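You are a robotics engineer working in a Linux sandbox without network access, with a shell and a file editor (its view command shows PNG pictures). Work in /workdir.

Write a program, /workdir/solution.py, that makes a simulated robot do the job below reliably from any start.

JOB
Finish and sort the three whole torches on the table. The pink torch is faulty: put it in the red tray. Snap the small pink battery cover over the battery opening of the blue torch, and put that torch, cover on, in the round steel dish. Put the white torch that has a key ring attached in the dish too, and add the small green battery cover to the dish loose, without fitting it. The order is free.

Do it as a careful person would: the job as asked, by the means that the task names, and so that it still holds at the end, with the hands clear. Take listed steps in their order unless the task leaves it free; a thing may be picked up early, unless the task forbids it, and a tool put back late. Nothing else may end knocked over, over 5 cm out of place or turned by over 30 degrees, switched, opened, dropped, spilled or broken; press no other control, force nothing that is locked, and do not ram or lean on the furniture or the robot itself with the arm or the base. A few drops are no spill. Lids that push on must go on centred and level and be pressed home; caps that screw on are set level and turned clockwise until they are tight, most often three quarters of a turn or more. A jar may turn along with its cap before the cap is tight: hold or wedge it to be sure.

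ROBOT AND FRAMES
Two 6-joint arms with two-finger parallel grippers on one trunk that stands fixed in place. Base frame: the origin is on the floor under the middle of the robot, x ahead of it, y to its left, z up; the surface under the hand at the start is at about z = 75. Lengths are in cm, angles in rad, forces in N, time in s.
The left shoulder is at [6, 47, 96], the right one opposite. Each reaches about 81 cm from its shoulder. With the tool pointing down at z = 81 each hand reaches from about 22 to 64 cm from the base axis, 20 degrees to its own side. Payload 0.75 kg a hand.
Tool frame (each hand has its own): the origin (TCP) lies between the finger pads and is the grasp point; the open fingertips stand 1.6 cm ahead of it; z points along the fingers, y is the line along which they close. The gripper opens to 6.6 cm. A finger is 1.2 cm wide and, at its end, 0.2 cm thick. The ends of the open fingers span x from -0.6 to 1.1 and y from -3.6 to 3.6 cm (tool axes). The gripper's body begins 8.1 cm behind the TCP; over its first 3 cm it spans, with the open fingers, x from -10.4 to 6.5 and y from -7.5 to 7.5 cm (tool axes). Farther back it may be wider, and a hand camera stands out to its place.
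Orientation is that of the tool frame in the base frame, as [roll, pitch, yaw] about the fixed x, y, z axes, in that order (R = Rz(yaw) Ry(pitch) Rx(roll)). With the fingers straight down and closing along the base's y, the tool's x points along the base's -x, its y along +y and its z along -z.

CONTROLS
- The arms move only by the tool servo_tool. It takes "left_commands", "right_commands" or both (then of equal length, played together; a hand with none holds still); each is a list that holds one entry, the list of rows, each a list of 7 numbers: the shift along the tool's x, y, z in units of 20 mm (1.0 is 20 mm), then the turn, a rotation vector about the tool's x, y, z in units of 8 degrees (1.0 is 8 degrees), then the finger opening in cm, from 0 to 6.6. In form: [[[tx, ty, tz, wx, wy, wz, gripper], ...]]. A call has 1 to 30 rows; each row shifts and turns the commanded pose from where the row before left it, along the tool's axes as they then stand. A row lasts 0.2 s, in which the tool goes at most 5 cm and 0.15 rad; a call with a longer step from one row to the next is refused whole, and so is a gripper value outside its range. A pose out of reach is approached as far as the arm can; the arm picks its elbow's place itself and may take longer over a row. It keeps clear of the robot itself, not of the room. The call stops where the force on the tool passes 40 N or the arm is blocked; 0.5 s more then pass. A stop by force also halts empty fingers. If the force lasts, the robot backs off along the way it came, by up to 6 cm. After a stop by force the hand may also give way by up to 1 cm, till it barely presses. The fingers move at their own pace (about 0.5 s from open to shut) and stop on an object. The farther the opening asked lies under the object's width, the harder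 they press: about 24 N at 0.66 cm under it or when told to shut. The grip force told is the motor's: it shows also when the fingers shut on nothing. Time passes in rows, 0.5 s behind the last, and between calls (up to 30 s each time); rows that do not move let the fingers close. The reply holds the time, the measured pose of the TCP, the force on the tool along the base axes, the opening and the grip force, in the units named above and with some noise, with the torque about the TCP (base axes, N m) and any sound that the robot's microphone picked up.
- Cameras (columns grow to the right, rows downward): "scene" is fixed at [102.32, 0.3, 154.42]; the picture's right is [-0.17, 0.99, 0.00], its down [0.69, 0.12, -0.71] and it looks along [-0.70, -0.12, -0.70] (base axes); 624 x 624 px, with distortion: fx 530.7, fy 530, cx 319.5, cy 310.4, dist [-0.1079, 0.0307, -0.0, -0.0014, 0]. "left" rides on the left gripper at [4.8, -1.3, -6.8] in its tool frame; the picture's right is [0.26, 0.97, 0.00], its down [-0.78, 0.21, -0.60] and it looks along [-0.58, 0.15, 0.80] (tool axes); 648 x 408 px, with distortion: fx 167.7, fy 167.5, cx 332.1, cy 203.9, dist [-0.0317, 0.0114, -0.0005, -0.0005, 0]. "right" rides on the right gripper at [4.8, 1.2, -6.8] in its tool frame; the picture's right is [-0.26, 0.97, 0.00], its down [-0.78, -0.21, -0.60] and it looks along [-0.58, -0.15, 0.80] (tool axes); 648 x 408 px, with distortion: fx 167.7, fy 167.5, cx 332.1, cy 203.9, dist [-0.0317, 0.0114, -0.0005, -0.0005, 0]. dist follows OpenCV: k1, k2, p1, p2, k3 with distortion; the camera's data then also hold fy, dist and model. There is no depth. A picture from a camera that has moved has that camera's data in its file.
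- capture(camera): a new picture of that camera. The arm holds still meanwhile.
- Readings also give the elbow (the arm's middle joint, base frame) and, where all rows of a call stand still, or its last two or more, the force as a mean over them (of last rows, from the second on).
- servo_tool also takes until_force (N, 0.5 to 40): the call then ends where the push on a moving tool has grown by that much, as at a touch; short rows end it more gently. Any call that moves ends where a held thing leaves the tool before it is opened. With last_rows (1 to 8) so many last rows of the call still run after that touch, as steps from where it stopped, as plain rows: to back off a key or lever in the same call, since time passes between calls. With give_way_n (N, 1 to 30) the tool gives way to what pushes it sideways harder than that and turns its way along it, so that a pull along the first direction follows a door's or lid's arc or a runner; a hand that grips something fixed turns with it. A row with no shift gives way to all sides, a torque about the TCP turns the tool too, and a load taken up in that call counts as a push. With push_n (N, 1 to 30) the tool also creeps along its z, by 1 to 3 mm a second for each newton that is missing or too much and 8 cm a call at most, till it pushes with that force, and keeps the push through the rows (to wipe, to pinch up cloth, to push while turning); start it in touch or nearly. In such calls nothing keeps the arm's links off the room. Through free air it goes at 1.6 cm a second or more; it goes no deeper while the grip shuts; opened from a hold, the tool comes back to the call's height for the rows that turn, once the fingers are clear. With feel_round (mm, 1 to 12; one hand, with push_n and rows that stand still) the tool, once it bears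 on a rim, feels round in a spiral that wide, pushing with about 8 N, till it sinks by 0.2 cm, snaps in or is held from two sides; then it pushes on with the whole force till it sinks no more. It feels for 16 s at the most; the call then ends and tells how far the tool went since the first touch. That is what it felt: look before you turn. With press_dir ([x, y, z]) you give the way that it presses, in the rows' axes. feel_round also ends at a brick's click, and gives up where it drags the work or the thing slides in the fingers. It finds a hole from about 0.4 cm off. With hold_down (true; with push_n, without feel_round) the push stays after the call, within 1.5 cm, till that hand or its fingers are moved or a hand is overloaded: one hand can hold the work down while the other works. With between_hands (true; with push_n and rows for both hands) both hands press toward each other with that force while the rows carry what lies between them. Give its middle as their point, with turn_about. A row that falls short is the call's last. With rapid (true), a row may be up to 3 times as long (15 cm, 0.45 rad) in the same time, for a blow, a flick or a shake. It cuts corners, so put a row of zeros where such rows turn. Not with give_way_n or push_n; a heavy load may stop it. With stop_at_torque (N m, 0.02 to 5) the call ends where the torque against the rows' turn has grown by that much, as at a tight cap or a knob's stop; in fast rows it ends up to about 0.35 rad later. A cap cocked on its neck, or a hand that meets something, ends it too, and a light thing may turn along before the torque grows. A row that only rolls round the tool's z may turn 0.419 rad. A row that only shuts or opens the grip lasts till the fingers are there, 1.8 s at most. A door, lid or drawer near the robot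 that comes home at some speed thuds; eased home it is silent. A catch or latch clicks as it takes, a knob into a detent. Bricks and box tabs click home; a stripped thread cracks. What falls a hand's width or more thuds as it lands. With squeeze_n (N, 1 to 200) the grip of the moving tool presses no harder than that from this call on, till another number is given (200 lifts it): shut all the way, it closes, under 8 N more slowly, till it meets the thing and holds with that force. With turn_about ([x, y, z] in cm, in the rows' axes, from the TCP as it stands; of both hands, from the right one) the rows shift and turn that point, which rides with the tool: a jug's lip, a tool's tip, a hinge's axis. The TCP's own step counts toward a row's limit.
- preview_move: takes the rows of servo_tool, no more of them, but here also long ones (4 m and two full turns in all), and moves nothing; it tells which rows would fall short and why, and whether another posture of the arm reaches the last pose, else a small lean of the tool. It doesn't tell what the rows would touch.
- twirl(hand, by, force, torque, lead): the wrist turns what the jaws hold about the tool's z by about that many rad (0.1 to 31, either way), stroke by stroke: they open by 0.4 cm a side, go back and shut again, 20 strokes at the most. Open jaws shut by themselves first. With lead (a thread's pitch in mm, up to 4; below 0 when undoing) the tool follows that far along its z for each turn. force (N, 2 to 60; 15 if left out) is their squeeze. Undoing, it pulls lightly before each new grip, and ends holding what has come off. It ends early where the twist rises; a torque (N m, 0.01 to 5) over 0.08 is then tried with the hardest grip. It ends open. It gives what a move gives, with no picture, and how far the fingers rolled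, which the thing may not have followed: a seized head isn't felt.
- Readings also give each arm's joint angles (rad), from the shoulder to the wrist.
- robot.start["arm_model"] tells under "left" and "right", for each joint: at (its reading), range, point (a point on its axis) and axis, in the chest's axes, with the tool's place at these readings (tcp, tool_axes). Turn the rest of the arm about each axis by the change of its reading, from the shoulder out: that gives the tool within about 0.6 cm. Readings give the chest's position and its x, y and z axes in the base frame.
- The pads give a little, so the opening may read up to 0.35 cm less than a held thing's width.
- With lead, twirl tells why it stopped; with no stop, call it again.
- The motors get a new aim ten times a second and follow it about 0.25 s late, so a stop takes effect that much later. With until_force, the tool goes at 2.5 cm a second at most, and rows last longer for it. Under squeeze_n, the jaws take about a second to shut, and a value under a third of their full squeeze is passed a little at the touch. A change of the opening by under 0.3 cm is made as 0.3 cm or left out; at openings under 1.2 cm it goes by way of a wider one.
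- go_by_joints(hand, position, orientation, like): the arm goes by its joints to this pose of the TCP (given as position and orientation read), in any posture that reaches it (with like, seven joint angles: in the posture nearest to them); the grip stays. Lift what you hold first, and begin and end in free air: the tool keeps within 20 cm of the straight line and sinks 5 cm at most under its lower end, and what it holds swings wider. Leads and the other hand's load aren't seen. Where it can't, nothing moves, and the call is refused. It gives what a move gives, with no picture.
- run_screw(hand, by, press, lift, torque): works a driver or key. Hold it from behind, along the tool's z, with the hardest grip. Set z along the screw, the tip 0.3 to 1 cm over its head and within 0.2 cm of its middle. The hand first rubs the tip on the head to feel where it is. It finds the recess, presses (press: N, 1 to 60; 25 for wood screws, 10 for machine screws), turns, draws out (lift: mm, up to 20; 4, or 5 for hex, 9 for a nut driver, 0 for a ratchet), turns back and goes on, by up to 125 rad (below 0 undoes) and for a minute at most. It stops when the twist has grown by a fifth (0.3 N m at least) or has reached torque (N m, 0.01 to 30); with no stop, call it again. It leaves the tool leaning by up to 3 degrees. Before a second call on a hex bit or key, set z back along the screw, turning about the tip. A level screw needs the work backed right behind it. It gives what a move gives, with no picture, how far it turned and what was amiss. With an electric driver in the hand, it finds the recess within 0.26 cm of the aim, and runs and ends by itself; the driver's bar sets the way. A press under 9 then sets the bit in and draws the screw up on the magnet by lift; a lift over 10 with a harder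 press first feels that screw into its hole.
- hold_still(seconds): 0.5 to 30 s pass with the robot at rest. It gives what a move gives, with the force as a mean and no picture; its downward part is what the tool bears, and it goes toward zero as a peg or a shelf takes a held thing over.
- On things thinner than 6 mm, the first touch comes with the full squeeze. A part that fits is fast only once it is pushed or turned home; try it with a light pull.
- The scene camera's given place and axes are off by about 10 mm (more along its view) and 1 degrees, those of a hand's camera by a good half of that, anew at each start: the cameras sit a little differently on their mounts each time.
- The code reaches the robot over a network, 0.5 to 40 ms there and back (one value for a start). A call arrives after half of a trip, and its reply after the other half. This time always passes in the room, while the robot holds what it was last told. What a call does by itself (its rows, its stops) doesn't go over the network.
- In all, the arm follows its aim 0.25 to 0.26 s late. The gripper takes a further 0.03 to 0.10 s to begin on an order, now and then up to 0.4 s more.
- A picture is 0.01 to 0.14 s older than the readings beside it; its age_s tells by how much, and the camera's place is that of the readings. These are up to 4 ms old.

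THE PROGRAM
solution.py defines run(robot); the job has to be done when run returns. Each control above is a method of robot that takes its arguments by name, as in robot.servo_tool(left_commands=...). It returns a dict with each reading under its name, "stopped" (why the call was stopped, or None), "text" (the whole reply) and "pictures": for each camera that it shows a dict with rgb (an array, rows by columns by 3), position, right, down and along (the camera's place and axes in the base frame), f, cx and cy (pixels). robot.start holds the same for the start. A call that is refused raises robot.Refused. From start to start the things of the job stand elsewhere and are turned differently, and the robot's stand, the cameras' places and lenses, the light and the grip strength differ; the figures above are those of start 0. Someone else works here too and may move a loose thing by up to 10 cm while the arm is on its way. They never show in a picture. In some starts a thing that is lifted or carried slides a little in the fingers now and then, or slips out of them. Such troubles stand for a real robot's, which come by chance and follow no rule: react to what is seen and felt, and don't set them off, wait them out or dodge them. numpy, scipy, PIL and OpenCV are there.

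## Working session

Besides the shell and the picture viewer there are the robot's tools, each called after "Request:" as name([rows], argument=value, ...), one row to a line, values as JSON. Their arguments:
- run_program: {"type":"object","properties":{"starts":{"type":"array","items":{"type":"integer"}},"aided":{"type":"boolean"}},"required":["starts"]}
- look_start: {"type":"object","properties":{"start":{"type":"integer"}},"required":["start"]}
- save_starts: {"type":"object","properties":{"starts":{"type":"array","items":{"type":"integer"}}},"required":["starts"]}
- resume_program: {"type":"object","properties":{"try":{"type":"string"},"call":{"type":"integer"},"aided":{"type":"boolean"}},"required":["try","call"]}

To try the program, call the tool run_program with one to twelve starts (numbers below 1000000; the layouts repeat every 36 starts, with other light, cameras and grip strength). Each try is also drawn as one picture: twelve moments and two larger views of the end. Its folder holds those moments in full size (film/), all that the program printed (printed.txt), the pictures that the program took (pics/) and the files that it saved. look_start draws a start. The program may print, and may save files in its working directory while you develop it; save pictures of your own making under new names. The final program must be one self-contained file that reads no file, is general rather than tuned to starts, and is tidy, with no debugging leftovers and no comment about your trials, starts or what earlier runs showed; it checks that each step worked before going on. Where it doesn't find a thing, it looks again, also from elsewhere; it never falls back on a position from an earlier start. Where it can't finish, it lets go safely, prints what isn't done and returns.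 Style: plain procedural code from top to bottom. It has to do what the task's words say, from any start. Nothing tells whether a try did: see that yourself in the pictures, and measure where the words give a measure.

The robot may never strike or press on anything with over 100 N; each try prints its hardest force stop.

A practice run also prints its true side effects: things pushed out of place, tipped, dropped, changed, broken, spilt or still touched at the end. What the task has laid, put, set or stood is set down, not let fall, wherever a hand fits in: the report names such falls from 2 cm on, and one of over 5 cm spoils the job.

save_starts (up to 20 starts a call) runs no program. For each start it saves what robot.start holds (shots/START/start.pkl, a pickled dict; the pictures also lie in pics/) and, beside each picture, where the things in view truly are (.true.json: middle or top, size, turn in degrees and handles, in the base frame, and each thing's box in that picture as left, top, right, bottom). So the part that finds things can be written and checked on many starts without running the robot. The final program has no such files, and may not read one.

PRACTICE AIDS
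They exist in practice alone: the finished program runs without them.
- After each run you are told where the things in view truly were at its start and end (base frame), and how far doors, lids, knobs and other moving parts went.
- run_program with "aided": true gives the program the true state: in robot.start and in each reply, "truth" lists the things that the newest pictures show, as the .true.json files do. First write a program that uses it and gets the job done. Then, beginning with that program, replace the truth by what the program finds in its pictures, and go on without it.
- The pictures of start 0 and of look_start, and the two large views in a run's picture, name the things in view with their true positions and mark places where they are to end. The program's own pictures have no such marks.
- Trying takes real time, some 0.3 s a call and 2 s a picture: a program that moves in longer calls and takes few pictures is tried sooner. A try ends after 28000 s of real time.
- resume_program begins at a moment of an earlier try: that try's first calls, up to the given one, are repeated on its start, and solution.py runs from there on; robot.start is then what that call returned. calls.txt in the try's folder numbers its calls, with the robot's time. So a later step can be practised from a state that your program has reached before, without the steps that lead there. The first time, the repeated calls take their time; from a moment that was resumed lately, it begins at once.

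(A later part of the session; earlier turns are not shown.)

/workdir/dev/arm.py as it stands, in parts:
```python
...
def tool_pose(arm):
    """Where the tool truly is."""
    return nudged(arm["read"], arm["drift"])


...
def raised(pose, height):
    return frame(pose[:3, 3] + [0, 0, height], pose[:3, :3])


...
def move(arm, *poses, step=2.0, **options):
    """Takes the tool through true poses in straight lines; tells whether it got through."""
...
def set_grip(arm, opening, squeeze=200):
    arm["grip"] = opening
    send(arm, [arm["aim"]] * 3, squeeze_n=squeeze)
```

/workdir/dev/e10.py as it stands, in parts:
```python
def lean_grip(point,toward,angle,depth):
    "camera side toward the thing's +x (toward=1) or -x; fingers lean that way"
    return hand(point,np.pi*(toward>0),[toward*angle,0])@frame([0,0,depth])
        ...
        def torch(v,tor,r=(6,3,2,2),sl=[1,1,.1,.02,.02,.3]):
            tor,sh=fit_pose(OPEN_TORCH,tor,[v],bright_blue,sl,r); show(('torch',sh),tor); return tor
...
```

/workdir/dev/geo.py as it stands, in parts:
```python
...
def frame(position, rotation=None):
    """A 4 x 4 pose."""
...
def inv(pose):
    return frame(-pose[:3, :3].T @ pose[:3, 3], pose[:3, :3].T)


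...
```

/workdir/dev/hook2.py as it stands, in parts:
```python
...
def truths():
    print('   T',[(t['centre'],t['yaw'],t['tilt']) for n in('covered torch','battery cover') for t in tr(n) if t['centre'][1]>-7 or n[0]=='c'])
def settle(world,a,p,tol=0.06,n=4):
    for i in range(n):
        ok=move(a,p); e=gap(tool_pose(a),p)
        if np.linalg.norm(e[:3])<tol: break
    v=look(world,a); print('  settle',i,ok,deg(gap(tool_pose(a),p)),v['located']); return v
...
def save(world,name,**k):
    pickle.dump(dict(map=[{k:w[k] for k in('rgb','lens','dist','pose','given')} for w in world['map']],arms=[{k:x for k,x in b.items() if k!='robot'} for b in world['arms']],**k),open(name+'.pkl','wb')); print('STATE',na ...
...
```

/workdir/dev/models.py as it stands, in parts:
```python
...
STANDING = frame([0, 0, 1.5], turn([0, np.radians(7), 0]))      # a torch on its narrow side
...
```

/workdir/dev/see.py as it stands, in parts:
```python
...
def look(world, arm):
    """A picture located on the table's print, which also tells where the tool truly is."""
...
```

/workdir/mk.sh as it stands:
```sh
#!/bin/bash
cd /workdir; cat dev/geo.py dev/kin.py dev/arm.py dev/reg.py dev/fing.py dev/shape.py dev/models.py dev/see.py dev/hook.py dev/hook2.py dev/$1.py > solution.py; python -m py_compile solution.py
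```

```bash
cd /workdir; cat dev/reg.py dev/fing.py dev/shape.py dev/models.py dev/see.py
```

```text
# ---------------------------------------------------------------- locating cameras by the table's print

def print_of(view):
    """The warm print of the table against its cool ground; glare and grey things cancel out."""
    if "print" not in view:
        rgb = view["rgb"].astype(np.float32)
        view["print"] = cv2.GaussianBlur(np.clip(rgb[..., 0] - rgb[..., 2], -30, 110), (0, 0), 0.6)
    return view["print"]


def top_view(view, grid):
    """The print seen from straight above, and the size (cm) of a pixel there: infinite where unseen."""
    pixels = project(view, grid)
    cell = grid[1, 0, 0] - grid[0, 0, 0]
    du, dv = np.gradient(pixels[..., 0], cell), np.gradient(pixels[..., 1], cell)
    area = np.abs(du[0] * dv[1] - du[1] * dv[0])
    spread = np.sqrt(du[0] ** 2 + du[1] ** 2 + dv[0] ** 2 + dv[1] ** 2)
    coarse = spread / np.maximum(area, 1e-6)
    seen = inside(view, pixels)
    if "hidden" in view:
        seen &= sample(view["hidden"], pixels) == 0
    image = sample(print_of(view), pixels)
    image = image - cv2.GaussianBlur(image, (0, 0), 1.5 / cell)
    return image, np.where(seen, coarse, np.inf)


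def match_views(view, other, search):
    """Pixel pairs that show the same bit of table in both views, looked for within `search` cm."""
    height = min(view["pose"][2, 3], other["pose"][2, 3]) - TABLE
    cell = float(np.clip(height / 130, 0.08, 0.2))
    lower = view if view["pose"][2, 3] < other["pose"][2, 3] else other
    middle = lower["pose"][:2, 3] + 0.4 * height * lower["pose"][:2, 2]
    count = int(2 * min(2.0 * height, 45) / cell)
    grid = level_grid(middle - count * cell / 2, (count, count), cell, TABLE)
    image, coarse = top_view(view, grid)
    other_image, other_coarse = top_view(other, grid)
    half, reach = 16, int(search / cell) + 2
    window = np.ones((2 * half + 1, 2 * half + 1), np.uint8)
    usable = cv2.erode((np.maximum(coarse, other_coarse) < 0.6).astype(np.uint8), window)
    here, there = [], []
    for i in range(half + reach, count - half - reach, 18):
        for j in range(half + reach, count - half - reach, 18):
            patch = image[i - half:i + half + 1, j - half:j + half + 1]
            if not usable[i, j] or patch.std() < 5:
                continue
            wide = half + reach
            score = cv2.matchTemplate(other_image[i - wide:i + wide + 1, j - wide:j + wide + 1], patch,
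                                      cv2.TM_CCOEFF_NORMED)
            a, b = np.unravel_index(score.argmax(), score.shape)
            if score[a, b] < 0.65 or not (0 < a < 2 * reach and 0 < b < 2 * reach):
                continue
            peak = score[a - 1:a + 2, b - 1:b + 2].astype(float)
            mixed = (peak[0, 0] + peak[2, 2] - peak[0, 2] - peak[2, 0]) / 4
            bend = -np.array([[peak[0, 1] + peak[2, 1] - 2 * peak[1, 1], mixed],
                              [mixed, peak[1, 0] + peak[1, 2] - 2 * peak[1, 1]]])
            weak, strong = np.linalg.eigvalsh(bend)
            if weak < 0.1 * strong or weak <= 0:
                continue
            fine = np.linalg.solve(bend, [(peak[2, 1] - peak[0, 1]) / 2, (peak[1, 2] - peak[1, 0]) / 2])
            here.append(grid[i, j])
            there.append(grid[i, j] + cell * np.array([a - reach + fine[0], b - reach + fine[1], 0]))
    if not here:
        return np.zeros((0, 2)), np.zeros((0, 2))
    return project(view, np.array(here)), project(other, np.array(there))


def transfer_errors(view, pose, other_pose, pixels, other_rays):
    """How far (px) table points seen by another camera land from their matches in the view."""
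    return project(view, on_level(other_pose, other_rays, TABLE), pose) - pixels


def robust(errors, scale):
    """Errors rescaled so that their squares add up to a Cauchy loss."""
    size2 = (errors ** 2).sum(-1, keepdims=True) / scale ** 2 + 1e-9
    return (errors / scale * np.sqrt(np.log1p(size2) / size2)).ravel()


def locate(view, others, search):
    """Refines the view's pose against views already located; returns how many matches agree with it."""
    agreeing = 0
    for reach, scale in ((search, 3.0), (min(search, 1.0), 1.0), (0.3, 0.5)):
        pixels, points = [], []
        for other in others:
            here, there = match_views(view, other, reach)
            if len(here):
                pixels.append(here)
                points.append(on_level(other["pose"], rays(other, there), TABLE))
        if sum(map(len, pixels)) < 10:
            return 0
        pixels, points = np.vstack(pixels), np.vstack(points)
        start, first = view["pose"], np.zeros(6)
        if reach > 1.0:
            found, spin, shift, _ = cv2.solvePnPRansac(points, pixels, view["lens"], view["dist"],
                                                       iterationsCount=1000, reprojectionError=3.0,
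                                                       flags=cv2.SOLVEPNP_SQPNP)
            if found:
                first = gap(start, inv(frame(shift.ravel(), turn(spin.ravel()))))
            if np.linalg.norm(first[:3]) > 6 or np.linalg.norm(first[3:]) > 0.25:
                first = np.zeros(6)

        def misfit(step):
            errors = project(view, points, nudged(start, step)) - pixels
            return np.r_[robust(errors, scale), step[:3] / 2, step[3:] / 0.1]

        view["pose"] = nudged(start, least_squares(misfit, first, x_scale=[1, 1, 1, .05, .05, .05], method="lm").x)
        agreeing = int((np.linalg.norm(project(view, points) - pixels, axis=1) < 1.0).sum())
    return agreeing


def adjust(views, slack):
    """Refines all poses together, so that the table comes out level; slack holds each view's
    likely distance from its given pose (cm and rad)."""
    pairs = []
    for i, view in enumerate(views):
        for j in range(i):
            here, there = match_views(view, views[j], 0.4)
            if len(here) >= 10:
                pairs.append((i, j, here, there, rays(view, here), rays(views[j], there)))
    for _ in range(8):
        normal, slope = np.zeros((6 * len(views),) * 2), np.zeros(6 * len(views))
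        for i, view in enumerate(views):
            weight = np.repeat(slack[i], 3) ** -2.0
            normal[6 * i:6 * i + 6, 6 * i:6 * i + 6] += np.diag(weight)
            slope[6 * i:6 * i + 6] += weight * gap(view["given"], view["pose"])
        for i, j, here, there, rays_here, rays_there in pairs:
            def errors(step):
                one, two = nudged(views[i]["pose"], step[:6]), nudged(views[j]["pose"], step[6:])
                forth = transfer_errors(views[i], one, two, here, rays_there)
                back = transfer_errors(views[j], two, one, there, rays_here)
                return forth, back

            forth, back = errors(np.zeros(12))
            coarser = ((forth ** 2).sum(1) < (back ** 2).sum(1))[:, None]
            now = np.where(coarser, forth, back)
            weight = np.repeat(1 / (0.3 ** 2 + (now ** 2).sum(1)), 2) / 4
            jacobian = np.array([(np.where(coarser, *errors(step)) - now).ravel() / 1e-5
                                 for step in np.eye(12) * 1e-5]).T
            index = np.r_[6 * i:6 * i + 6, 6 * j:6 * j + 6]
            normal[np.ix_(index, index)] += jacobian.T @ (weight[:, None] * jacobian)
            slope[index] += jacobian.T @ (weight * now.ravel())
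        for view, step in zip(views, np.linalg.solve(normal, -slope).reshape(-1, 6)):
            view["pose"] = nudged(view["pose"], step)
    return pairs


# ---------------------------------------------------------------- where a hand camera sits on its gripper

# Outline of the finger on the tool's +y side with the jaws shut, as its camera sees it: up the outer
# edge to the tip, across the tip's end, and down the far edge of the pad (tool frame, cm).
FINGER_OUTLINE = np.array([[0.947, 1.365, -1.0], [0.507, 0.043, 1.6], [-0.507, 0.017, 1.6], [-2.12, 0.445, -3.0]])
TIP = 1.6               # the fingertips stand this far ahead of the tool's origin


def finger_edges(opening):
    """Points along both fingers' outlines, a second point a little further along each, and the finger's side."""
    points, onward, sides = [], [], []
    for side in (-1, 1):
        corners = (FINGER_OUTLINE + [0, opening / 2, 0]) * [1, side, 1]
        for first, second, count in zip(corners, corners[1:], (16, 6, 16)):
            for part in np.linspace(0.22, 0.85, count):
                points.append(first + part * (second - first))
                onward.append(first + (part + 0.01) * (second - first))
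                sides.append(side)
    return np.array(points), np.array(onward), np.array(sides)


def edge_normals(view, pose, edges):
    """Pixels of the finger edges, and the directions in the picture that lead off the fingers."""
    pixels = project(view, edges[0], pose)
    along = project(view, edges[1], pose) - pixels
    along /= np.linalg.norm(along, axis=1, keepdims=True)
    return pixels, np.c_[-along[:, 1], along[:, 0]] * edges[2][:, None]


def steepest_rise(image, pixels, normals, reach):
    """For each pixel, how far along its normal the image rises most steeply, and by how much per pixel."""
    offsets = np.arange(-reach - 2, reach + 2.01, 0.25)
    profiles = sample(image, pixels[:, None] + normals[:, None] * offsets[:, None])
    slopes = gaussian_filter1d(profiles, 3, axis=1, order=1, mode="nearest")[:, 7:-7] * 4
    best, rows = slopes[:, 1:-1].argmax(1) + 1, np.arange(len(pixels))
    before, peak, after = (slopes[rows, best + shift] for shift in (-1, 0, 1))
    fine = np.clip((after - before) / np.maximum(2 * (2 * peak - before - after), 1e-6), -1, 1)
    return offsets[7:-7][best] + 0.25 * fine, peak


def fit_mount(shots, given):
    """The camera's pose in the tool frame from (view, opening) pairs that show the dark fingers against
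    something lighter, and the share of their edges that it explains."""
    images = [view["rgb"].astype(np.float32).mean(2) for view, _ in shots]
    edges = [finger_edges(opening) for _, opening in shots]
    span = np.arange(-2.55, 2.56, 0.17)
    shifts = np.stack(np.meshgrid(span, span[6:-6], span), -1).reshape(-1, 3)
    contrast = np.zeros(len(shifts))
    for (view, _), image, edge in zip(shots, images, edges):
        normals = edge_normals(view, given, edge)[1][::2]
        pixels = project(view, edge[0][::2] - shifts[:, None], given)
        soft = cv2.GaussianBlur(np.clip(image, 40, 160), (0, 0), 2.5)
        contrast += (sample(soft, pixels + 3 * normals) - sample(soft, pixels - 3 * normals)).sum(1)
    mount = nudged(given, np.r_[shifts[contrast.argmax()], 0, 0, 0])
    for reach in (6, 3, 2):
        found = []
        for (view, _), image, edge in zip(shots, images, edges):
            pixels, normals = edge_normals(view, mount, edge)
            offsets, strength = steepest_rise(image, pixels, normals, reach)
            found.append((view, edge[0], pixels + normals * offsets[:, None], normals, strength > 4))

        def misses(step):
            return np.concatenate([(((project(view, points, nudged(given, step)) - seen) * normals).sum(1)
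                                    + step[6])[clear] for view, points, seen, normals, clear in found])

        step = least_squares(lambda step: np.r_[robust(misses(step)[:, None], 0.4), step[3:6] / 0.004, step[6] / 0.2],
                             np.r_[gap(given, mount), 0], x_scale=[1, 1, 1, .05, .05, .05, 5]).x
        mount = nudged(given, step)
    return mount, (np.abs(misses(step)) < 0.8).sum() / sum(len(edge[0]) for edge in edges)


# ---------------------------------------------------------------- shapes and their outlines in a picture

def make_shape(sections, squareness, window=()):
    """A body given by its cross-sections (x, half width, bottom, top), and the corners of a dark window in it."""
    sections = np.array(sections, float)
    arc = np.r_[0, np.cumsum(np.linalg.norm(np.diff(sections, axis=0), axis=1))]
    x, half, bottom, top = PchipInterpolator(arc, sections)(np.linspace(0, arc[-1], 48)).T[:, :, None]
    around = np.arange(-1, 34) * np.pi / 16
    cos, sin = (np.sign(c) * np.abs(c) ** (2 / squareness) for c in (np.cos(around), np.sin(around)))
    points = np.stack([x + 0 * cos, half * cos, (top + bottom) / 2 + (top - bottom) / 2 * sin], -1)
    normals = np.cross(np.gradient(points, axis=1), np.gradient(points, axis=0))
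    points, normals = points[:, 1:-1], normals[:, 1:-1]
    normals /= np.linalg.norm(normals, axis=-1, keepdims=True) + 1e-12
    ends = np.ones_like(normals[:1]) * [1, 0, 0]
    return {"points": np.vstack([points[:1], points, points[-1:]]), "normals": np.vstack([-ends, normals, ends]),
            "window": along_edges([*window, *window[:1]], 0.07)}


def along_edges(corners, spacing):
    """Points along a chain of straight edges, clear of the corners, each with the edge's direction."""
    found = [np.zeros((0, 6))]
    for first, second in zip(np.array(corners), np.array(corners)[1:]):
        length = np.linalg.norm(second - first)
        parts = np.linspace(0.2, 0.8, int(0.6 * length / spacing) + 2)[:, None]
        found.append(np.c_[first + parts * (second - first), np.ones_like(parts) * (second - first) / length])
    return np.vstack(found)


def outline(shape, pose, view):
    """The edges of a shape, in its own frame, as the camera sees them: points and directions."""
    eye = carry(inv(pose), view["pose"][:3, 3])
    facing = ((shape["points"] - eye) * shape["normals"]).sum(-1)
    both, found = np.concatenate([shape["points"], shape["normals"]], -1), []
    for here, there in ((np.s_[:-1], np.s_[1:]), (np.s_[:, :-1], np.s_[:, 1:])):
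        turning = facing[here] * facing[there] < 0
        part = (facing[here] / (facing[here] - facing[there] + 1e-12))[turning][:, None]
        found.append(both[here][turning] * (1 - part) + both[there][turning] * part)
    found = np.vstack(found)
    along = np.cross(found[:, 3:], found[:, :3] - eye)
    along /= np.linalg.norm(along, axis=1, keepdims=True) + 1e-9
    return np.vstack([np.c_[found[:, :3], along], shape["window"]])


def edge_pixels(view, pose, edges):
    """Pixels of edge points, and the directions in the picture that lead off the thing."""
    pixels = project(view, carry(pose, edges[:, :3]))
    along = project(view, carry(pose, edges[:, :3] + 0.02 * edges[:, 3:])) - pixels
    along /= np.linalg.norm(along, axis=1, keepdims=True) + 1e-9
    return pixels, np.c_[-along[:, 1], along[:, 0]]


def fit_pose(shape, pose, views, image_of, slack, reaches=(6, 3, 2, 2)):
    """Moves a shape, within its slack, onto the edges at which image_of(view) falls off.
    Returns the pose and the share of the outline that was found."""
    start, step, slack = pose, np.zeros(6), np.array(slack, float)
    images = [-image_of(view) for view in views]
    for reach in reaches:
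        found, count = [], 0
        for view, image in zip(views, images):
            edges = outline(shape, pose, view)
            pixels, normals = edge_pixels(view, pose, edges)
            offsets, strength = steepest_rise(image, pixels, normals, reach)
            clear = (strength > 10) & inside(view, pixels, 3)
            found.append((view, edges[clear, :3], (pixels + normals * offsets[:, None])[clear], normals[clear]))
            count += len(edges)

        def misses(step):
            return np.concatenate([((project(view, carry(nudged(start, step), points)) - seen) * normals).sum(1)
                                   for view, points, seen, normals in found])

        step = least_squares(lambda step: np.r_[robust(misses(step)[:, None], 0.2 * reach) / 2, step / slack],
                             step, x_scale=[1, 1, 1, .3, .3, .3], method="lm").x
        pose = nudged(start, step)
    return pose, (np.abs(misses(step)) < 0.8).sum() / max(count, 1)


# ---------------------------------------------------------------- the things

# Cross-sections (x, half width, bottom, top) in cm. A torch's x runs from its tail to its lens and its z
# through the battery opening; a cover's x runs from its round end, with the screw hole, to its square end.
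TORCH_SECTIONS = [(-3.15, 0.1, -0.18, 0.19), (-3.0, 0.5, -0.66, 0.83), (-2.6, 0.84, -1.16, 1.33),
                  (-2.0, 1.07, -1.44, 1.64), (-1.2, 1.18, -1.52, 1.76), (-0.4, 1.17, -1.54, 1.74),
                  (0.3, 1.06, -1.35, 1.5), (0.8, 1.03, -1.0, 1.21), (1.3, 1.145, -1.0, 1.27),
                  (2.2, 1.3, -1.11, 1.37), (3.15, 1.3, -1.3, 1.44)]
COVER_SECTIONS = [(-1.8, 0.03, 0.01, 0.07), (-1.7, 0.33, -0.03, 0.2), (-1.4, 0.52, -0.04, 0.25),
                  (-0.8, 0.62, -0.1, 0.36), (0.0, 0.635, -0.1, 0.38), (1.0, 0.615, -0.08, 0.35),
                  (1.65, 0.57, -0.04, 0.29), (1.8, 0.35, -0.04, 0.23)]
OPENING = [(-1.777, 0.414, 1.53), (-0.169, 0.414, 1.53), (-0.169, -0.414, 1.53), (-1.777, -0.414, 1.53)]
TORCH = make_shape(TORCH_SECTIONS, 2.25)
OPEN_TORCH = make_shape(TORCH_SECTIONS, 2.25, OPENING)
COVER = make_shape(COVER_SECTIONS, 2.6)
STANDING = frame([0, 0, 1.5], turn([0, np.radians(7), 0]))      # a torch on its narrow side
SEAT = frame([-0.97, 0, 1.55])                                   # the fitted cover in the torch's frame


def on_table(x, y, yaw):
    return frame([x, y, TABLE], turn([0, 0, yaw]))


def bright_blue(view):
    return view["rgb"][..., 2].astype(np.float32)


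def pinkness(view):
    return view["rgb"].astype(np.float32) @ np.float32([1.5, -3, 1.5])


# ---------------------------------------------------------------- looking with a hand

def snap_view(arm):
    """A picture from the hand's camera, posed as the arm believes."""
    view = make_view(arm["robot"].capture(camera=arm["side"])["pictures"][arm["side"]])
    arm["read"] = view["given"] @ inv(arm["given mount"])
    solved = solve_joints(arm["chain"], arm["read"], arm["joints"])
    arm["joints"] = arm["joints"] if solved is None else solved
    view["given"], view["pose"] = arm["read"] @ arm["mount"], tool_pose(arm) @ arm["mount"]
    return view


def look(world, arm):
    """A picture located on the table's print, which also tells where the tool truly is."""
    view = snap_view(arm)
    believed = view["pose"]
    nearest = min(world["map"][1:], key=lambda other: np.linalg.norm(other["pose"][:2, 3] - believed[:2, 3]))
    for search in (1.5, 4.0):
        view["pose"] = believed
        view["located"] = locate(view, [world["map"][0], nearest], search) >= 25
        if view["located"]:
            arm["drift"] = gap(arm["read"], view["pose"] @ inv(arm["mount"]))
            return view
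    view["pose"] = believed
    return view


def calibrate(arm):
    """Finds the camera's place on the gripper from the fingers, held up against the wall."""
    side = 1 if arm["side"] == "left" else -1
    move(arm, hand([48, 20 * side, 103], -0.55 * side, [0.85, -0.52 * side]))
    shots = []
    for opening in (2.5, WIDE):
        set_grip(arm, opening)
        shots.append((snap_view(arm), arm["opening"]))
    arm["mount"], share = fit_mount(shots, arm["given mount"])
    return share


def survey(world):
    """Calibrates both hands, and ties pictures from them and from the scene camera into one map."""
    scene = make_view(world["robot"].start["pictures"]["scene"])
    views = [scene]
    for arm, side in zip(world["arms"], (1, -1)):
        move(arm, hand([30, 24 * side, 102], 0))
    for arm, side in zip(world["arms"], (1, -1)):
        print(calibrate(arm))
        for x, y, z in ((46, 16, 95), (32, 8, 92), (32, 30, 95)):
            move(arm, hand([x, y * side, z], -0.5 * side))
            view = snap_view(arm)
            if locate(view, [scene], 6) >= 30:
                views.append(view)
    adjust(views, [(0.8, 0.012)] + [(1.0, 0.08)] * (len(views) - 1))
    world["map"] = views
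```

```bash
cd /workdir; cat dev/hook.py dev/hook2.py dev/e10.py dev/util.py dev/crop.py tmp/i.py
```

```text
# ---- development only
import pickle, time, os, traceback
np.set_printoptions(suppress=True,linewidth=220,precision=3)
LOG=[]
def deg(s): return np.r_[s[:3],np.degrees(s[3:6])].round(2)
def log(tag,r,**extra):
    d={k:v for k,v in r.items() if k not in('pictures',)}
    d['pictures']={c:{k:(cv2.imencode('.png',v)[1] if k=='rgb' else v) for k,v in p.items()} for c,p in r.get('pictures',{}).items()}
    d['tag']=tag; d.update(extra); LOG.append(d)
    return r
def note(**k): LOG[-1].update({a:(b.copy() if hasattr(b,'copy') else b) for a,b in k.items()})
def dump(): pickle.dump(LOG,open('log.pkl','wb'))
class Spy:
    def __init__(s,robot): s.robot=robot; s.start=robot.start; s.Refused=robot.Refused; log('start',robot.start)
    def __getattr__(s,name):
        def f(**k):
            r=getattr(s.robot,name)(**k); log(name,r,args=k)
            if name!='preview_move':
                ex=[l for l in r['text'].split('\n') if not l.startswith(('left_','right_','chest','clock','left joints','right joints','taken','stops so far'))]
                if ex: print('   !!',len(LOG)-1,' | '.join(ex)[:300])
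            return r
        return f
def tr(name=None):
    for r in LOG[::-1]:
        if r.get('truth'):
            o=[t for t in r['truth'] if t['name']==name]
            if o: return o
    return []
def blob(view,mask,near,z):
    n,lab,st,ce=cv2.connectedComponentsWithStats(mask.astype(np.uint8)); c=project(view,np.array(near))
    k=1+np.argmin(np.linalg.norm(ce[1:]-c,axis=1)+1000*(st[1:,4]<40)); return on_level(view['pose'],rays(view,ce[k]),z)[0]
def show(tag,p):
    print(tag if isinstance(tag,str) else '%s %.2f'%tag,p[:3,3],np.degrees(Rotation.from_matrix(p[:3,:3]).as_euler('xyz')).round(1))
def truths():
    print('   T',[(t['centre'],t['yaw'],t['tilt']) for n in('covered torch','battery cover') for t in tr(n) if t['centre'][1]>-7 or n[0]=='c'])
def settle(world,a,p,tol=0.06,n=4):
    for i in range(n):
        ok=move(a,p); e=gap(tool_pose(a),p)
        if np.linalg.norm(e[:3])<tol: break
    v=look(world,a); print('  settle',i,ok,deg(gap(tool_pose(a),p)),v['located']); return v
def creep(a,p,tol=0.05,n=14):
    for i in range(n):
        e=gap(tool_pose(a),p)
        if np.linalg.norm(e[:2])<tol and e[2]>-0.12: break
        e[3:]*=0.15; e[:2]*=0.5; e[2]=np.clip(e[2]*0.6,-0.2,0.03)
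        send(a,[nudged(a['aim'],e)])
    print('  creep',i,deg(gap(tool_pose(a),p)))
def save(world,name,**k):
    pickle.dump(dict(map=[{k:w[k] for k in('rgb','lens','dist','pose','given')} for w in world['map']],arms=[{k:x for k,x in b.items() if k!='robot'} for b in world['arms']],**k),open(name+'.pkl','wb')); print('STATE',name,len(LOG)-1)
def restore(robot,f):
    w=pickle.load(open(f,'rb')); w['robot']=robot
    for a in w['arms']: a['robot']=robot
    return w
def lean_grip(point,toward,angle,depth):
    "camera side toward the thing's +x (toward=1) or -x; fingers lean that way"
    return hand(point,np.pi*(toward>0),[toward*angle,0])@frame([0,0,depth])
def run(robot):
    robot=Spy(robot)
    try:
        world={'robot':robot,'arms':[make_arm(robot,s) for s in('left','right')]}
        ct=[t for t in tr('battery cover') if t['yaw']==90][0]; bt=tr('covered torch')[0]
        survey(world); C,H=world['arms']
        def torch(v,tor,r=(6,3,2,2),sl=[1,1,.1,.02,.02,.3]):
            tor,sh=fit_pose(OPEN_TORCH,tor,[v],bright_blue,sl,r); show(('torch',sh),tor); return tor
        yaw=np.radians(bt['yaw']); c=np.array(bt['centre']); set_grip(H,4.2)
        G0=inv(STANDING)@lean_grip([-1.2,0,1.65],1,0,-0.7)
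        tor=on_table(c[0],c[1],yaw)@STANDING
        move(H,raised(tor@G0,10)); v=look(world,H)
        im=v['rgb'].astype(int); c=blob(v,(im[...,2]>135)&(im[...,2]-im[...,0]>18),c,76.5)
        tor=torch(v,on_table(c[0],c[1],yaw)@STANDING,(12,6,3,2,2))
        v=settle(world,H,raised(tor@G0,3.5),n=2); tor=torch(v,tor)
        v=settle(world,H,tor@G0,n=2); tor=torch(v,tor)
        set_grip(H,0); v=look(world,H); print(H['opening']); truths(); tor=torch(v,tor,sl=[.3,.3,.1,.2,.2,.2])
        tin=inv(tool_pose(H))@tor
        W=on_table(27,-3,np.pi/2)@STANDING
        move(H,raised(tool_pose(H),2.5),raised(W@inv(tin),2.5)); v=look(world,H); truths()
        tor=torch(v,tool_pose(H)@tin,sl=[.3,.3,.1,.2,.2,.2]); tin=inv(tool_pose(H))@tor
        v=settle(world,H,raised(W@inv(tin),-0.05),n=1); truths()
        set_grip(H,H['opening']+0.5); v=look(world,H); truths(); tor=torch(v,W,sl=[.3,.3,.1,.2,.2,.2])
        G1=inv(STANDING)@lean_grip([-1.2,0,1.65],1,np.radians(40),-0.9)
        W=on_table(tor[0,3],tor[1,3],np.pi/2)@STANDING
        v=settle(world,H,W@G1,n=1); truths()
        set_grip(H,0); v=look(world,H); print(H['opening']); truths(); tor=torch(v,tor,sl=[.3,.3,.1,.2,.2,.2])
        save(world,'a',tor=tor)
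        c=np.array(ct['centre']); set_grip(C,2.6)
        GC=lean_grip([0.2,0,0],-1,np.radians(24),0)@frame([0.5,0,-TIP])
        move(C,raised(on_table(c[0],c[1],np.pi/2)@GC,8)); v=look(world,C)
        c=blob(v,pinkness(v)>70,c,75.25)
        cov,sh=fit_pose(COVER,on_table(c[0],c[1],np.pi/2),[v],pinkness,[1,1,.01,.005,.005,.3]); show(('cover',sh),cov)
        for h in(3,0.8):
            v=settle(world,C,raised(cov@GC,h),n=2)
            cov,sh=fit_pose(COVER,cov,[v],pinkness,[1,1,.01,.005,.005,.3])
        v=settle(world,C,raised(cov@GC,-0.25),n=1)
        set_grip(C,0); v=look(world,C); truths()
        held0=inv(tool_pose(C))@cov; show('held0',held0)
        v=settle(world,C,raised(tool_pose(C),6),1); print(C['opening']); truths()
        def inhand(v):
            held,sh=fit_pose(COVER,held0,[dict(v,pose=C['mount'])],pinkness,[.3,.05,.1,.03,.1,.03]); show(('held',sh),held); return held
        held=inhand(v)
        v=settle(world,C,frame([0,4,3])@tor@SEAT@inv(held),n=1); held=inhand(v); t2=torch(v,tor,sl=[.3,.3,.1,.2,.2,.2]); truths()
        v=settle(world,C,frame([0,0,1.5])@tor@SEAT@inv(held),n=1); held=inhand(v); t2=torch(v,tor,sl=[.3,.3,.1,.2,.2,.2]); truths()
        v=look(world,H); t3=torch(v,tor,sl=[.3,.3,.1,.2,.2,.2])
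        tgt=tor@SEAT@inv(held)
        creep(C,raised(tgt,0.6)); v=look(world,C); show('cover in torch',inv(tor)@tool_pose(C)@held); truths()
        save(world,'b',tor=tor,held=held,held0=held0)
        for d in (0.3,0.3,0.3,0.5,0.5,0.5):
            send(C,[raised(C['aim'],-d*k/3) for k in range(1,4)]); print(C['force']); v=look(world,C); held=inhand(v)
            show('cover in torch',inv(tor)@tool_pose(C)@held); truths(); look(world,H)
    except Exception: traceback.print_exc()
    dump()
import pickle, json, sys, time, glob, os
import numpy as np, cv2
np.set_printoptions(suppress=True,linewidth=220,precision=3)
sys.path.insert(0,'/workdir/dev')
from mont import mont
def load_log(d):
    L=pickle.load(open(d+'/log.pkl','rb'))
    for r in L:
        for c,p in r['pictures'].items(): p['rgb']=cv2.imdecode(p['rgb'],cv2.IMREAD_COLOR)
    return L
def load_start(i): return pickle.load(open(f'/workdir/shots/{i}/start.pkl','rb'))
def truth(i):
    T={}
    for c in ['scene','left','right']:
        for t in json.load(open(f'/workdir/shots/{i}/pics/000_{c}.true.json'))['things']:
            n=t['name']
            if n=='torch': n='white' if t['tilt']>50 else 'pink'
            if n=='covered torch': n='blue'
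            if n=='battery cover': n='pc' if t['centre'][1]>-3 and t['yaw']==90 else 'gc'
            n={'steel parts dish':'dish','red reject tray':'tray'}.get(n,n)
            T.setdefault(n,t)
    return T
def use(*names):
    g=sys._getframe(1).f_globals
    for n in names: exec(compile(open(f'/workdir/dev/{n}.py').read(),n+'.py','exec'),g)
def deg(s): return np.r_[s[:3],np.degrees(s[3:6])].round(2)
import sys,glob; sys.path.insert(0,'/workdir/dev')
from util import *
d=glob.glob('runs/'+sys.argv[1]+'*')[0]; w=int(sys.argv[2]); ims=[]
for n in sys.argv[3:]:
    for f in (sorted(glob.glob(d+'/pics/*.png'))[slice(*[int(x) if x else None for x in n.split(':')])] if ':' in n else glob.glob(d+'/pics/%03d_*.png'%int(n))):
        i=cv2.imread(f)
        if 'scene' not in f and w:
            c=(332,190); i=cv2.copyMakeBorder(i,100,100,0,0,0)[c[1]+100-w//2:c[1]+100+w//2,c[0]-w//2:c[0]+w//2]; i=cv2.resize(i,(400,400),interpolation=cv2.INTER_CUBIC)
        cv2.putText(i,f.split('/')[-1],(2,14),0,0.5,(0,255,255),1); ims.append(i)
mont(ims,4 if w else 3)
import sys; sys.path.insert(0,'dev')
from util import *
L=load_log(glob.glob('runs/'+sys.argv[1]+'*')[0]); side=sys.argv[3] if len(sys.argv)>3 else 'left'
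for i,r in enumerate(L):
    if i<int(sys.argv[2]): continue
    if r['tag']=='capture': print(i,'pic',[(t['centre'],t['yaw'],t['tilt']) for t in r.get('truth',[]) if t['name'] in('covered torch','battery cover') and t['centre'][1]>-7])
    elif side+'_position' in r: print(i,r['clock'],r[side+'_position'],r[side+'_force'],r[side+'_opening'])
```

View /workdir/start0/pics/000_scene.png

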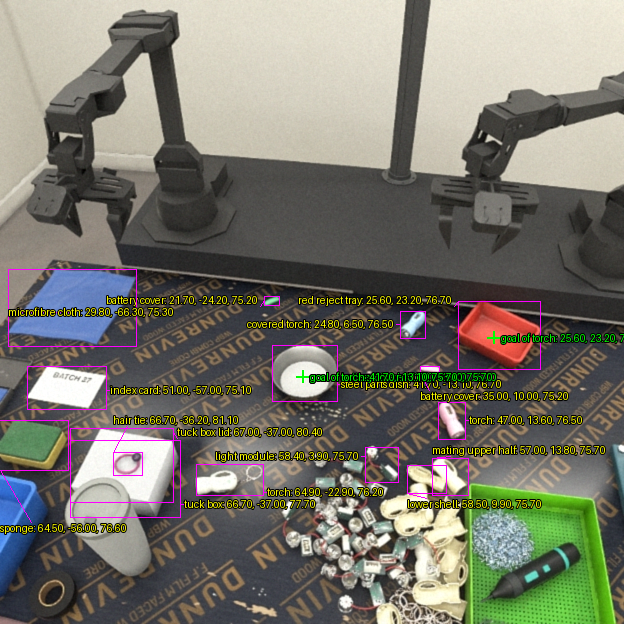

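```bash
cd /workdir; cat runs/017_start0/printed.txt; cat runs/017_start0/calls.txt | head -100; python -c "
import json
for t in json.load(open('shots/0/pics/000_scene.true.json'))['things']: print(t)"
```

```text
1.0
0.868421052631579
torch 1.00 [25.013  6.415 76.656] [  0.3   7.3 -30.9]
  settle 1 True [ 0.02  0.17  0.58  0.03 -0.57 -0.85] True
torch 1.00 [25.01   6.42  76.603] [  0.3   7.3 -31. ]
  settle 1 True [ 0.11 -0.15 -0.14 -0.22  0.03 -0.62] True
torch 1.00 [25.002  6.427 76.557] [  0.4   7.1 -31.2]
2.19
   T [([24.9, 6.5, 76.5], -33.0, 7), ([35.0, 10.0, 75.2], 90.0, 0)]
torch 0.95 [25.083  6.477 76.624] [  2.5   6.6 -32.3]
   T [([26.7, -2.4, 78.9], 90.0, 8), ([35.0, 10.0, 75.2], 90.0, 0)]
torch 0.89 [26.884 -2.443 79.005] [ 1.   7.5 90.7]
  settle 0 True [ 0.04 -0.17 -0.46 -0.41 -0.24 -0.34] True
   T [([26.7, -2.8, 76.8], 90.0, 7), ([35.0, 10.0, 75.2], 90.0, 0)]
   T [([26.7, -2.7, 76.5], 90.0, 7), ([35.0, 10.0, 75.2], 90.0, 0)]
torch 0.96 [26.941 -2.779 76.56 ] [ 0.3  7.2 90.5]
  settle 0 True [ 1.28 -0.39 -0.1  -1.07 -2.26 -1.55] True
   T [([25.6, -2.7, 76.4], 89.0, 22), ([35.0, 10.0, 75.2], 90.0, 0)]
2.25
   T [([25.5, -2.7, 76.4], 89.0, 22), ([35.0, 10.0, 75.2], 90.0, 0)]
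torch 0.09 [27.107 -2.913 76.559] [ 8.5  7.4 79.7]
STATE a 48
cover 0.56 [35.275  9.947 75.001] [ 0.  -0.  89.6]
  settle 1 True [-0.07 -0.11  0.31 -0.46  0.31  0.52] True
  settle 1 True [-0.12  0.08  0.01 -0.28  0.16  0.01] True
  settle 0 True [-0.    0.24 -0.26  0.1  -0.04 -0.7 ] True
   T [([25.5, -2.6, 76.6], 89.0, 22), ([35.0, 10.0, 75.3], 90.0, 2)]
held0 [-0.529 -0.037  1.601] [-179.8   23.9 -179.7]
  settle 0 True [ 0.07 -0.07  0.16 -0.33 -0.11  0.63] True
1.11
   T [([25.5, -2.6, 76.6], 89.0, 22), ([34.9, 10.1, 81.1], 89.0, 2)]
held 0.94 [-0.491 -0.035  1.549] [-179.3   25.4 -178.9]
  settle 0 True [ 0.09  0.06 -0.15  0.22  0.05  0.13] True
held 0.91 [-0.552 -0.017  1.61 ] [-179.5   23.6 -179.2]
torch 0.35 [26.602 -2.974 76.588] [23.2 18.9 56.7]
   T [([25.5, -2.6, 76.6], 89.0, 22), ([26.9, 0.3, 81.5], 80.0, 14)]
   !! 66 stopped in row 9 (left hand): the held thing left the tool; the commanded pose is now the measured one
  settle 0 False [-0.28 -0.49  0.55 -1.19  0.46  0.61] True
held 0.00 [-0.529 -0.037  1.601] [-179.8   23.9 -179.7]
torch 0.22 [26.892 -3.308 76.578] [ 7.  37.2 61.6]
   T [([25.7, -2.8, 76.6], 89.0, 22), ([27.6, -1.6, 76.3], -33.0, 131)]
torch 0.27 [26.546 -2.987 76.539] [31.  16.8 75.2]
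  creep 10 [-0.04 -0.01  0.11  0.13  0.4   0.2 ]
cover in torch [-1.022  0.014  2.045] [-0.5 -0.1 -0.2]
   T [([25.8, -2.8, 76.6], 89.0, 21), ([28.3, -1.2, 75.2], -44.0, 173)]
STATE b 79
[ 2.5 -2.8  6.6]
held 0.00 [-0.529 -0.037  1.601] [-179.8   23.9 -179.7]
cover in torch [-0.927  0.036  1.916] [-0.4 -0.  -0.2]
   T [([25.8, -2.8, 76.6], 89.0, 21), ([28.3, -1.2, 75.2], -44.0, 173)]
[0.4 0.5 6.9]
held 0.00 [-0.529 -0.037  1.601] [-179.8   23.9 -179.7]
cover in torch [-0.889  0.033  1.667] [-0.2 -0.  -0.2]
   T [([25.8, -2.9, 76.6], 89.0, 21), ([28.3, -1.2, 75.2], -44.0, 173)]
[-1.6  3.9  8.5]
held 0.00 [-0.529 -0.037  1.601] [-179.8   23.9 -179.7]
cover in torch [-0.848  0.037  1.378] [-0.  -0.  -0.2]
   T [([25.9, -2.9, 76.5], 88.0, 21), ([28.3, -1.2, 75.2], -44.0, 173)]
[ 0.8 -0.9  9.1]
held 0.00 [-0.529 -0.037  1.601] [-179.8   23.9 -179.7]
cover in torch [-0.866 -0.015  1.069] [-0.2  0.2 -0.4]
   T [([26.0, -3.0, 76.5], 88.0, 21), ([28.4, -1.3, 75.2], -45.0, 173)]
[-4.6  8.1 12. ]
held 0.00 [-0.529 -0.037  1.601] [-179.8   23.9 -179.7]
cover in torch [-0.864 -0.013  0.837] [-0.2  0.2 -0.5]
   T [([26.0, -3.0, 76.4], 88.0, 21), ([28.5, -1.3, 75.2], -46.0, 175)]
[-6.4 14.3 17.7]
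held 0.00 [-0.529 -0.037  1.601] [-179.8   23.9 -179.7]
cover in torch [-0.931 -0.125  0.764] [-0.5  0.6 -0.6]
   T [([26.1, -3.1, 76.4], 87.0, 18), ([28.6, -1.3, 75.2], -46.0, 173)]
1 4.2 s servo_tool
2 10.8 s servo_tool
3 16.3 s servo_tool
4 17.7 s servo_tool
5 17.7 s capture
6 19.5 s servo_tool
7 19.5 s capture
8 25.3 s servo_tool
9 25.4 s capture
10 28.9 s servo_tool
11 28.9 s capture
12 34.0 s servo_tool
13 34.1 s capture
14 39.9 s servo_tool
15 41.2 s servo_tool
16 41.3 s capture
17 42.6 s servo_tool
18 42.6 s capture
19 48.4 s servo_tool
20 48.5 s capture
21 51.8 s servo_tool
22 51.8 s capture
23 57.1 s servo_tool
24 57.2 s capture
25 60.4 s servo_tool
26 67.0 s servo_tool
27 69.7 s servo_tool
28 69.8 s capture
29 72.4 s servo_tool
30 73.9 s servo_tool
31 73.9 s capture
32 76.3 s servo_tool
33 77.8 s servo_tool
34 77.8 s capture
35 79.7 s servo_tool
36 79.7 s capture
37 86.8 s servo_tool
38 89.5 s servo_tool
39 89.5 s capture
40 91.9 s servo_tool
41 91.9 s capture
42 93.8 s servo_tool
43 93.8 s capture
44 101.0 s servo_tool
45 102.2 s servo_tool
46 102.2 s capture
47 104.8 s servo_tool
48 104.8 s capture
49 106.7 s servo_tool
50 111.7 s servo_tool
51 111.7 s capture
52 114.5 s servo_tool
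53 116.0 s servo_tool
54 116.0 s capture
55 118.5 s servo_tool
56 120.0 s servo_tool
57 120.0 s capture
58 122.3 s servo_tool
59 122.3 s capture
60 124.4 s servo_tool
61 124.4 s capture
62 127.8 s servo_tool
63 127.8 s capture
64 131.3 s servo_tool
65 131.3 s capture
66 134.5 s servo_tool
67 134.5 s capture
68 135.2 s capture
69 136.5 s servo_tool
70 137.3 s servo_tool
71 138.0 s servo_tool
72 138.7 s servo_tool
73 139.5 s servo_tool
74 140.2 s servo_tool
75 141.0 s servo_tool
76 141.7 s servo_tool
77 142.4 s servo_tool
78 143.2 s servo_tool
79 143.2 s capture
80 144.9 s servo_tool
81 145.0 s capture
82 145.6 s capture
83 147.3 s servo_tool
84 147.3 s capture
85 147.9 s capture
86 149.6 s servo_tool
87 149.7 s capture
88 150.3 s capture
89 152.1 s servo_tool
90 152.1 s capture
91 152.8 s capture
92 154.5 s servo_tool
93 154.5 s capture
94 155.1 s capture
95 156.8 s servo_tool
96 156.8 s capture
97 157.4 s capture
{'name': 'torch', 'centre': [47.0, 13.6, 76.5], 'size': [6.3, 2.6, 3.2], 'yaw': 27.0, 'tilt': 7, 'foot_top_z': [74.5, 78.5], 'box': [438, 402, 465, 439]}
{'name': 'red reject tray', 'centre': [25.6, 23.2, 76.7], 'size': [11.0, 13.0, 3.5], 'yaw': 152.0, 'tilt': 0, 'foot_top_z': [75.0, 78.5], 'box': [458, 301, 540, 369]}
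{'name': 'covered torch', 'centre': [24.8, 6.5, 76.5], 'size': [6.3, 2.6, 3.2], 'yaw': -31.0, 'tilt': 7, 'foot_top_z': [74.5, 78.4], 'box': [400, 311, 425, 338]}
{'name': 'steel parts dish', 'centre': [41.7, -13.1, 76.7], 'size': [12.0, 11.7, 3.3], 'yaw': -73.0, 'tilt': 0, 'foot_top_z': [75.0, 78.3], 'box': [272, 345, 337, 401]}
{'name': 'battery cover', 'centre': [21.7, -24.2, 75.2], 'size': [3.6, 1.3, 0.5], 'yaw': 134.0, 'tilt': 0, 'foot_top_z': [75.0, 75.5], 'box': [264, 296, 279, 305]}
{'name': 'torch', 'centre': [64.9, -22.9, 76.2], 'size': [6.3, 2.6, 3.2], 'yaw': -69.0, 'tilt': 100, 'foot_top_z': [74.5, 77.9], 'box': [196, 464, 263, 495]}
{'name': 'battery cover', 'centre': [35.0, 10.0, 75.2], 'size': [3.6, 1.3, 0.5], 'yaw': 90.0, 'tilt': 0, 'foot_top_z': [75.0, 75.5], 'box': [420, 366, 439, 373]}
{'name': 'index card', 'centre': [51.0, -57.0, 75.1], 'size': [12.7, 7.6, 0.2], 'yaw': 90.0, 'tilt': 0, 'foot_top_z': [75.0, 75.2], 'box': [27, 366, 106, 409]}
{'name': 'microfibre cloth', 'centre': [29.8, -66.3, 75.3], 'corners': [[19.5, -56.5, 75.3], [20.0, -76.9, 75.4], [40.6, -76.5, 75.3], [40.1, -56.1, 75.3]], 'top_z': 75.4, 'own_corners': [[40.6, -76.5, 75.3], [40.1, -56.1, 75.3], [19.5, -56.5, 75.3], [20.0, -76.9, 75.4]], 'lies_open': 1.0, 'box': [8, 269, 136, 346]}
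{'name': 'hair tie', 'centre': [66.7, -36.2, 81.1], 'size': [4.5, 3.9, 1.3], 'yaw': 90.0, 'tilt': 0, 'foot_top_z': [80.4, 81.7], 'box': [113, 452, 142, 475]}
{'name': 'mating upper half', 'centre': [57.0, 13.8, 75.7], 'size': [6.3, 3.2, 1.3], 'yaw': 41.0, 'tilt': 0, 'foot_top_z': [75.0, 76.3], 'box': [432, 458, 468, 495]}
{'name': 'tuck box lid', 'centre': [67.0, -37.0, 80.4], 'handles': [[71.9, -37.0, 80.4]], 'moves': 'turns', 'axis': [0.0, -1.0, 0.0], 'pivot': [61.4, -37.0, 80.4], 'now': -0.0, 'shut_open': [0.0, 150.0], 'box': [70, 428, 173, 502]}
{'name': 'sponge', 'centre': [64.5, -56.0, 76.6], 'corners': [[61.5, -51.5, 75.3], [61.5, -60.5, 75.3], [67.5, -60.5, 75.3], [67.5, -51.5, 77.9]], 'top_z': 78.2, 'box': [-5, 420, 68, 470]}
{'name': 'lower shell', 'centre': [58.5, 9.9, 75.7], 'size': [6.3, 3.2, 1.5], 'yaw': 71.0, 'tilt': 24, 'foot_top_z': [74.3, 77.1], 'box': [407, 465, 446, 493]}
{'name': 'light module', 'centre': [58.4, 3.9, 75.7], 'size': [3.0, 1.6, 1.1], 'yaw': -131.0, 'tilt': 102, 'foot_top_z': [74.8, 76.6], 'box': [365, 447, 398, 482]}
{'name': 'tuck box', 'centre': [66.7, -37.0, 77.7], 'size': [12.5, 10.5, 5.4], 'yaw': 90.0, 'tilt': 0, 'foot_top_z': [75.0, 80.3], 'box': [70, 440, 180, 517]}
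```

```bash
cd /workdir; ls runs/017_start0/pics | tr '\n' ' '; python dev/crop.py 017 220 9:21
```

```text
000_left.json 000_left.png 000_right.json 000_right.png 000_scene.json 000_scene.png 007_left.json 007_left.png 009_left.json 009_left.png 012_left.json 012_left.png 014_left.json 014_left.png 017_left.json 017_left.png 021_right.json 021_right.png 023_right.json 023_right.png 026_right.json 026_right.png 028_right.json 028_right.png 031_right.json 031_right.png 036_right.json 036_right.png 040_right.json 040_right.png 044_right.json 044_right.png 046_right.json 046_right.png 050_right.json 050_right.png 053_right.json 053_right.png 055_right.json 055_right.png 059_right.json 059_right.png 061_right.json 061_right.png 065_left.json 065_left.png 069_left.json 069_left.png 072_left.json 072_left.png 075_left.json 075_left.png 077_left.json 077_left.png 079_left.json 079_left.png 082_left.json 082_left.png 084_left.json 084_left.png 085_right.json 085_right.png 097_left.json 097_left.png 099_left.json 099_left.png 100_right.json 100_right.png 103_left.json 103_left.png 104_right.json 104_right.png 106_left.json 106_left.png 107_right.json 107_right.png 109_left.json 109_left.png 110_right.json 110_right.png 112_left.json 112_left.png 113_right.json 113_right.png 116_left.json 116_left.png 117_right.json 117_right.png 
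```

View /workdir/tmp/m.png

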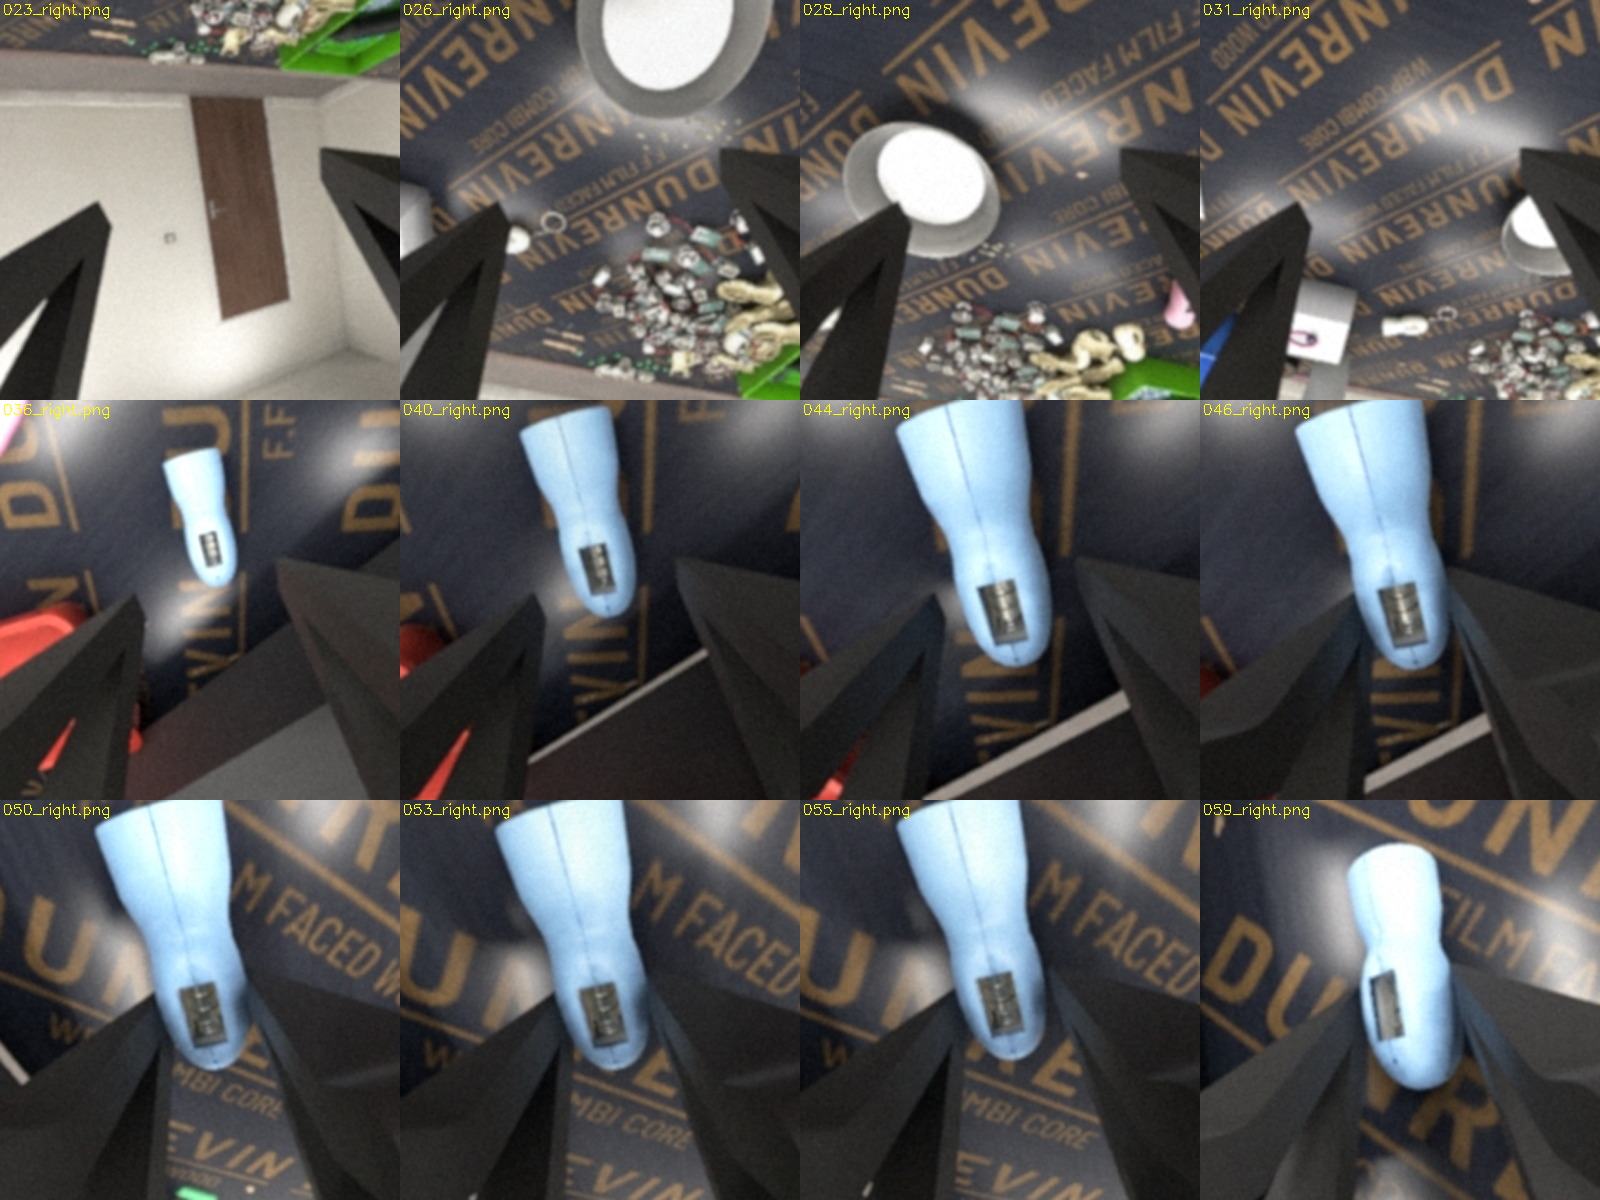

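```bash
cd /workdir; python - <<'E'
s=open('dev/e10.py').read()
a=s.index("        v=settle(world,H,raised(W@inv(tin),-0.05),n=1); truths()")
b=s.index("        save(world,'a',tor=tor)")
s=s[:a]+'''        v=settle(world,H,raised(W@inv(tin),0.8),n=2); truths()
        v=settle(world,H,raised(W@inv(tin),-0.2),n=1); truths()
        set_grip(H,H['opening']+0.4); set_grip(H,4.4); v=look(world,H); truths(); tor=torch(v,W,sl=[.3,.3,.1,.2,.2,.2])
        G1=inv(STANDING)@lean_grip([-1.2,0,1.65],1,np.radians(40),-0.9)
        move(H,raised(tool_pose(H),4),tor@G1@frame([0,0,-5])); v=look(world,H); tor=torch(v,tor)
        for back in (2.5,0):
            v=settle(world,H,tor@G1@frame([0,0,-back]),n=2); tor=torch(v,tor)
        v=settle(world,H,tor@G1,n=2); tor=torch(v,tor); truths()
        set_grip(H,0); v=look(world,H); print(H['opening']); truths(); tor=torch(v,tor,sl=[.3,.3,.1,.2,.2,.2])
'''+s[b:]
s=s.replace("for d in (0.3,0.3,0.3,0.5,0.5,0.5)","for d in (0.3,0.3,0.3,0.3,0.5,0.5,0.5)")
open('dev/e11.py','w').write(s)
E
./mk.sh e11
```

```text
(no output)
```

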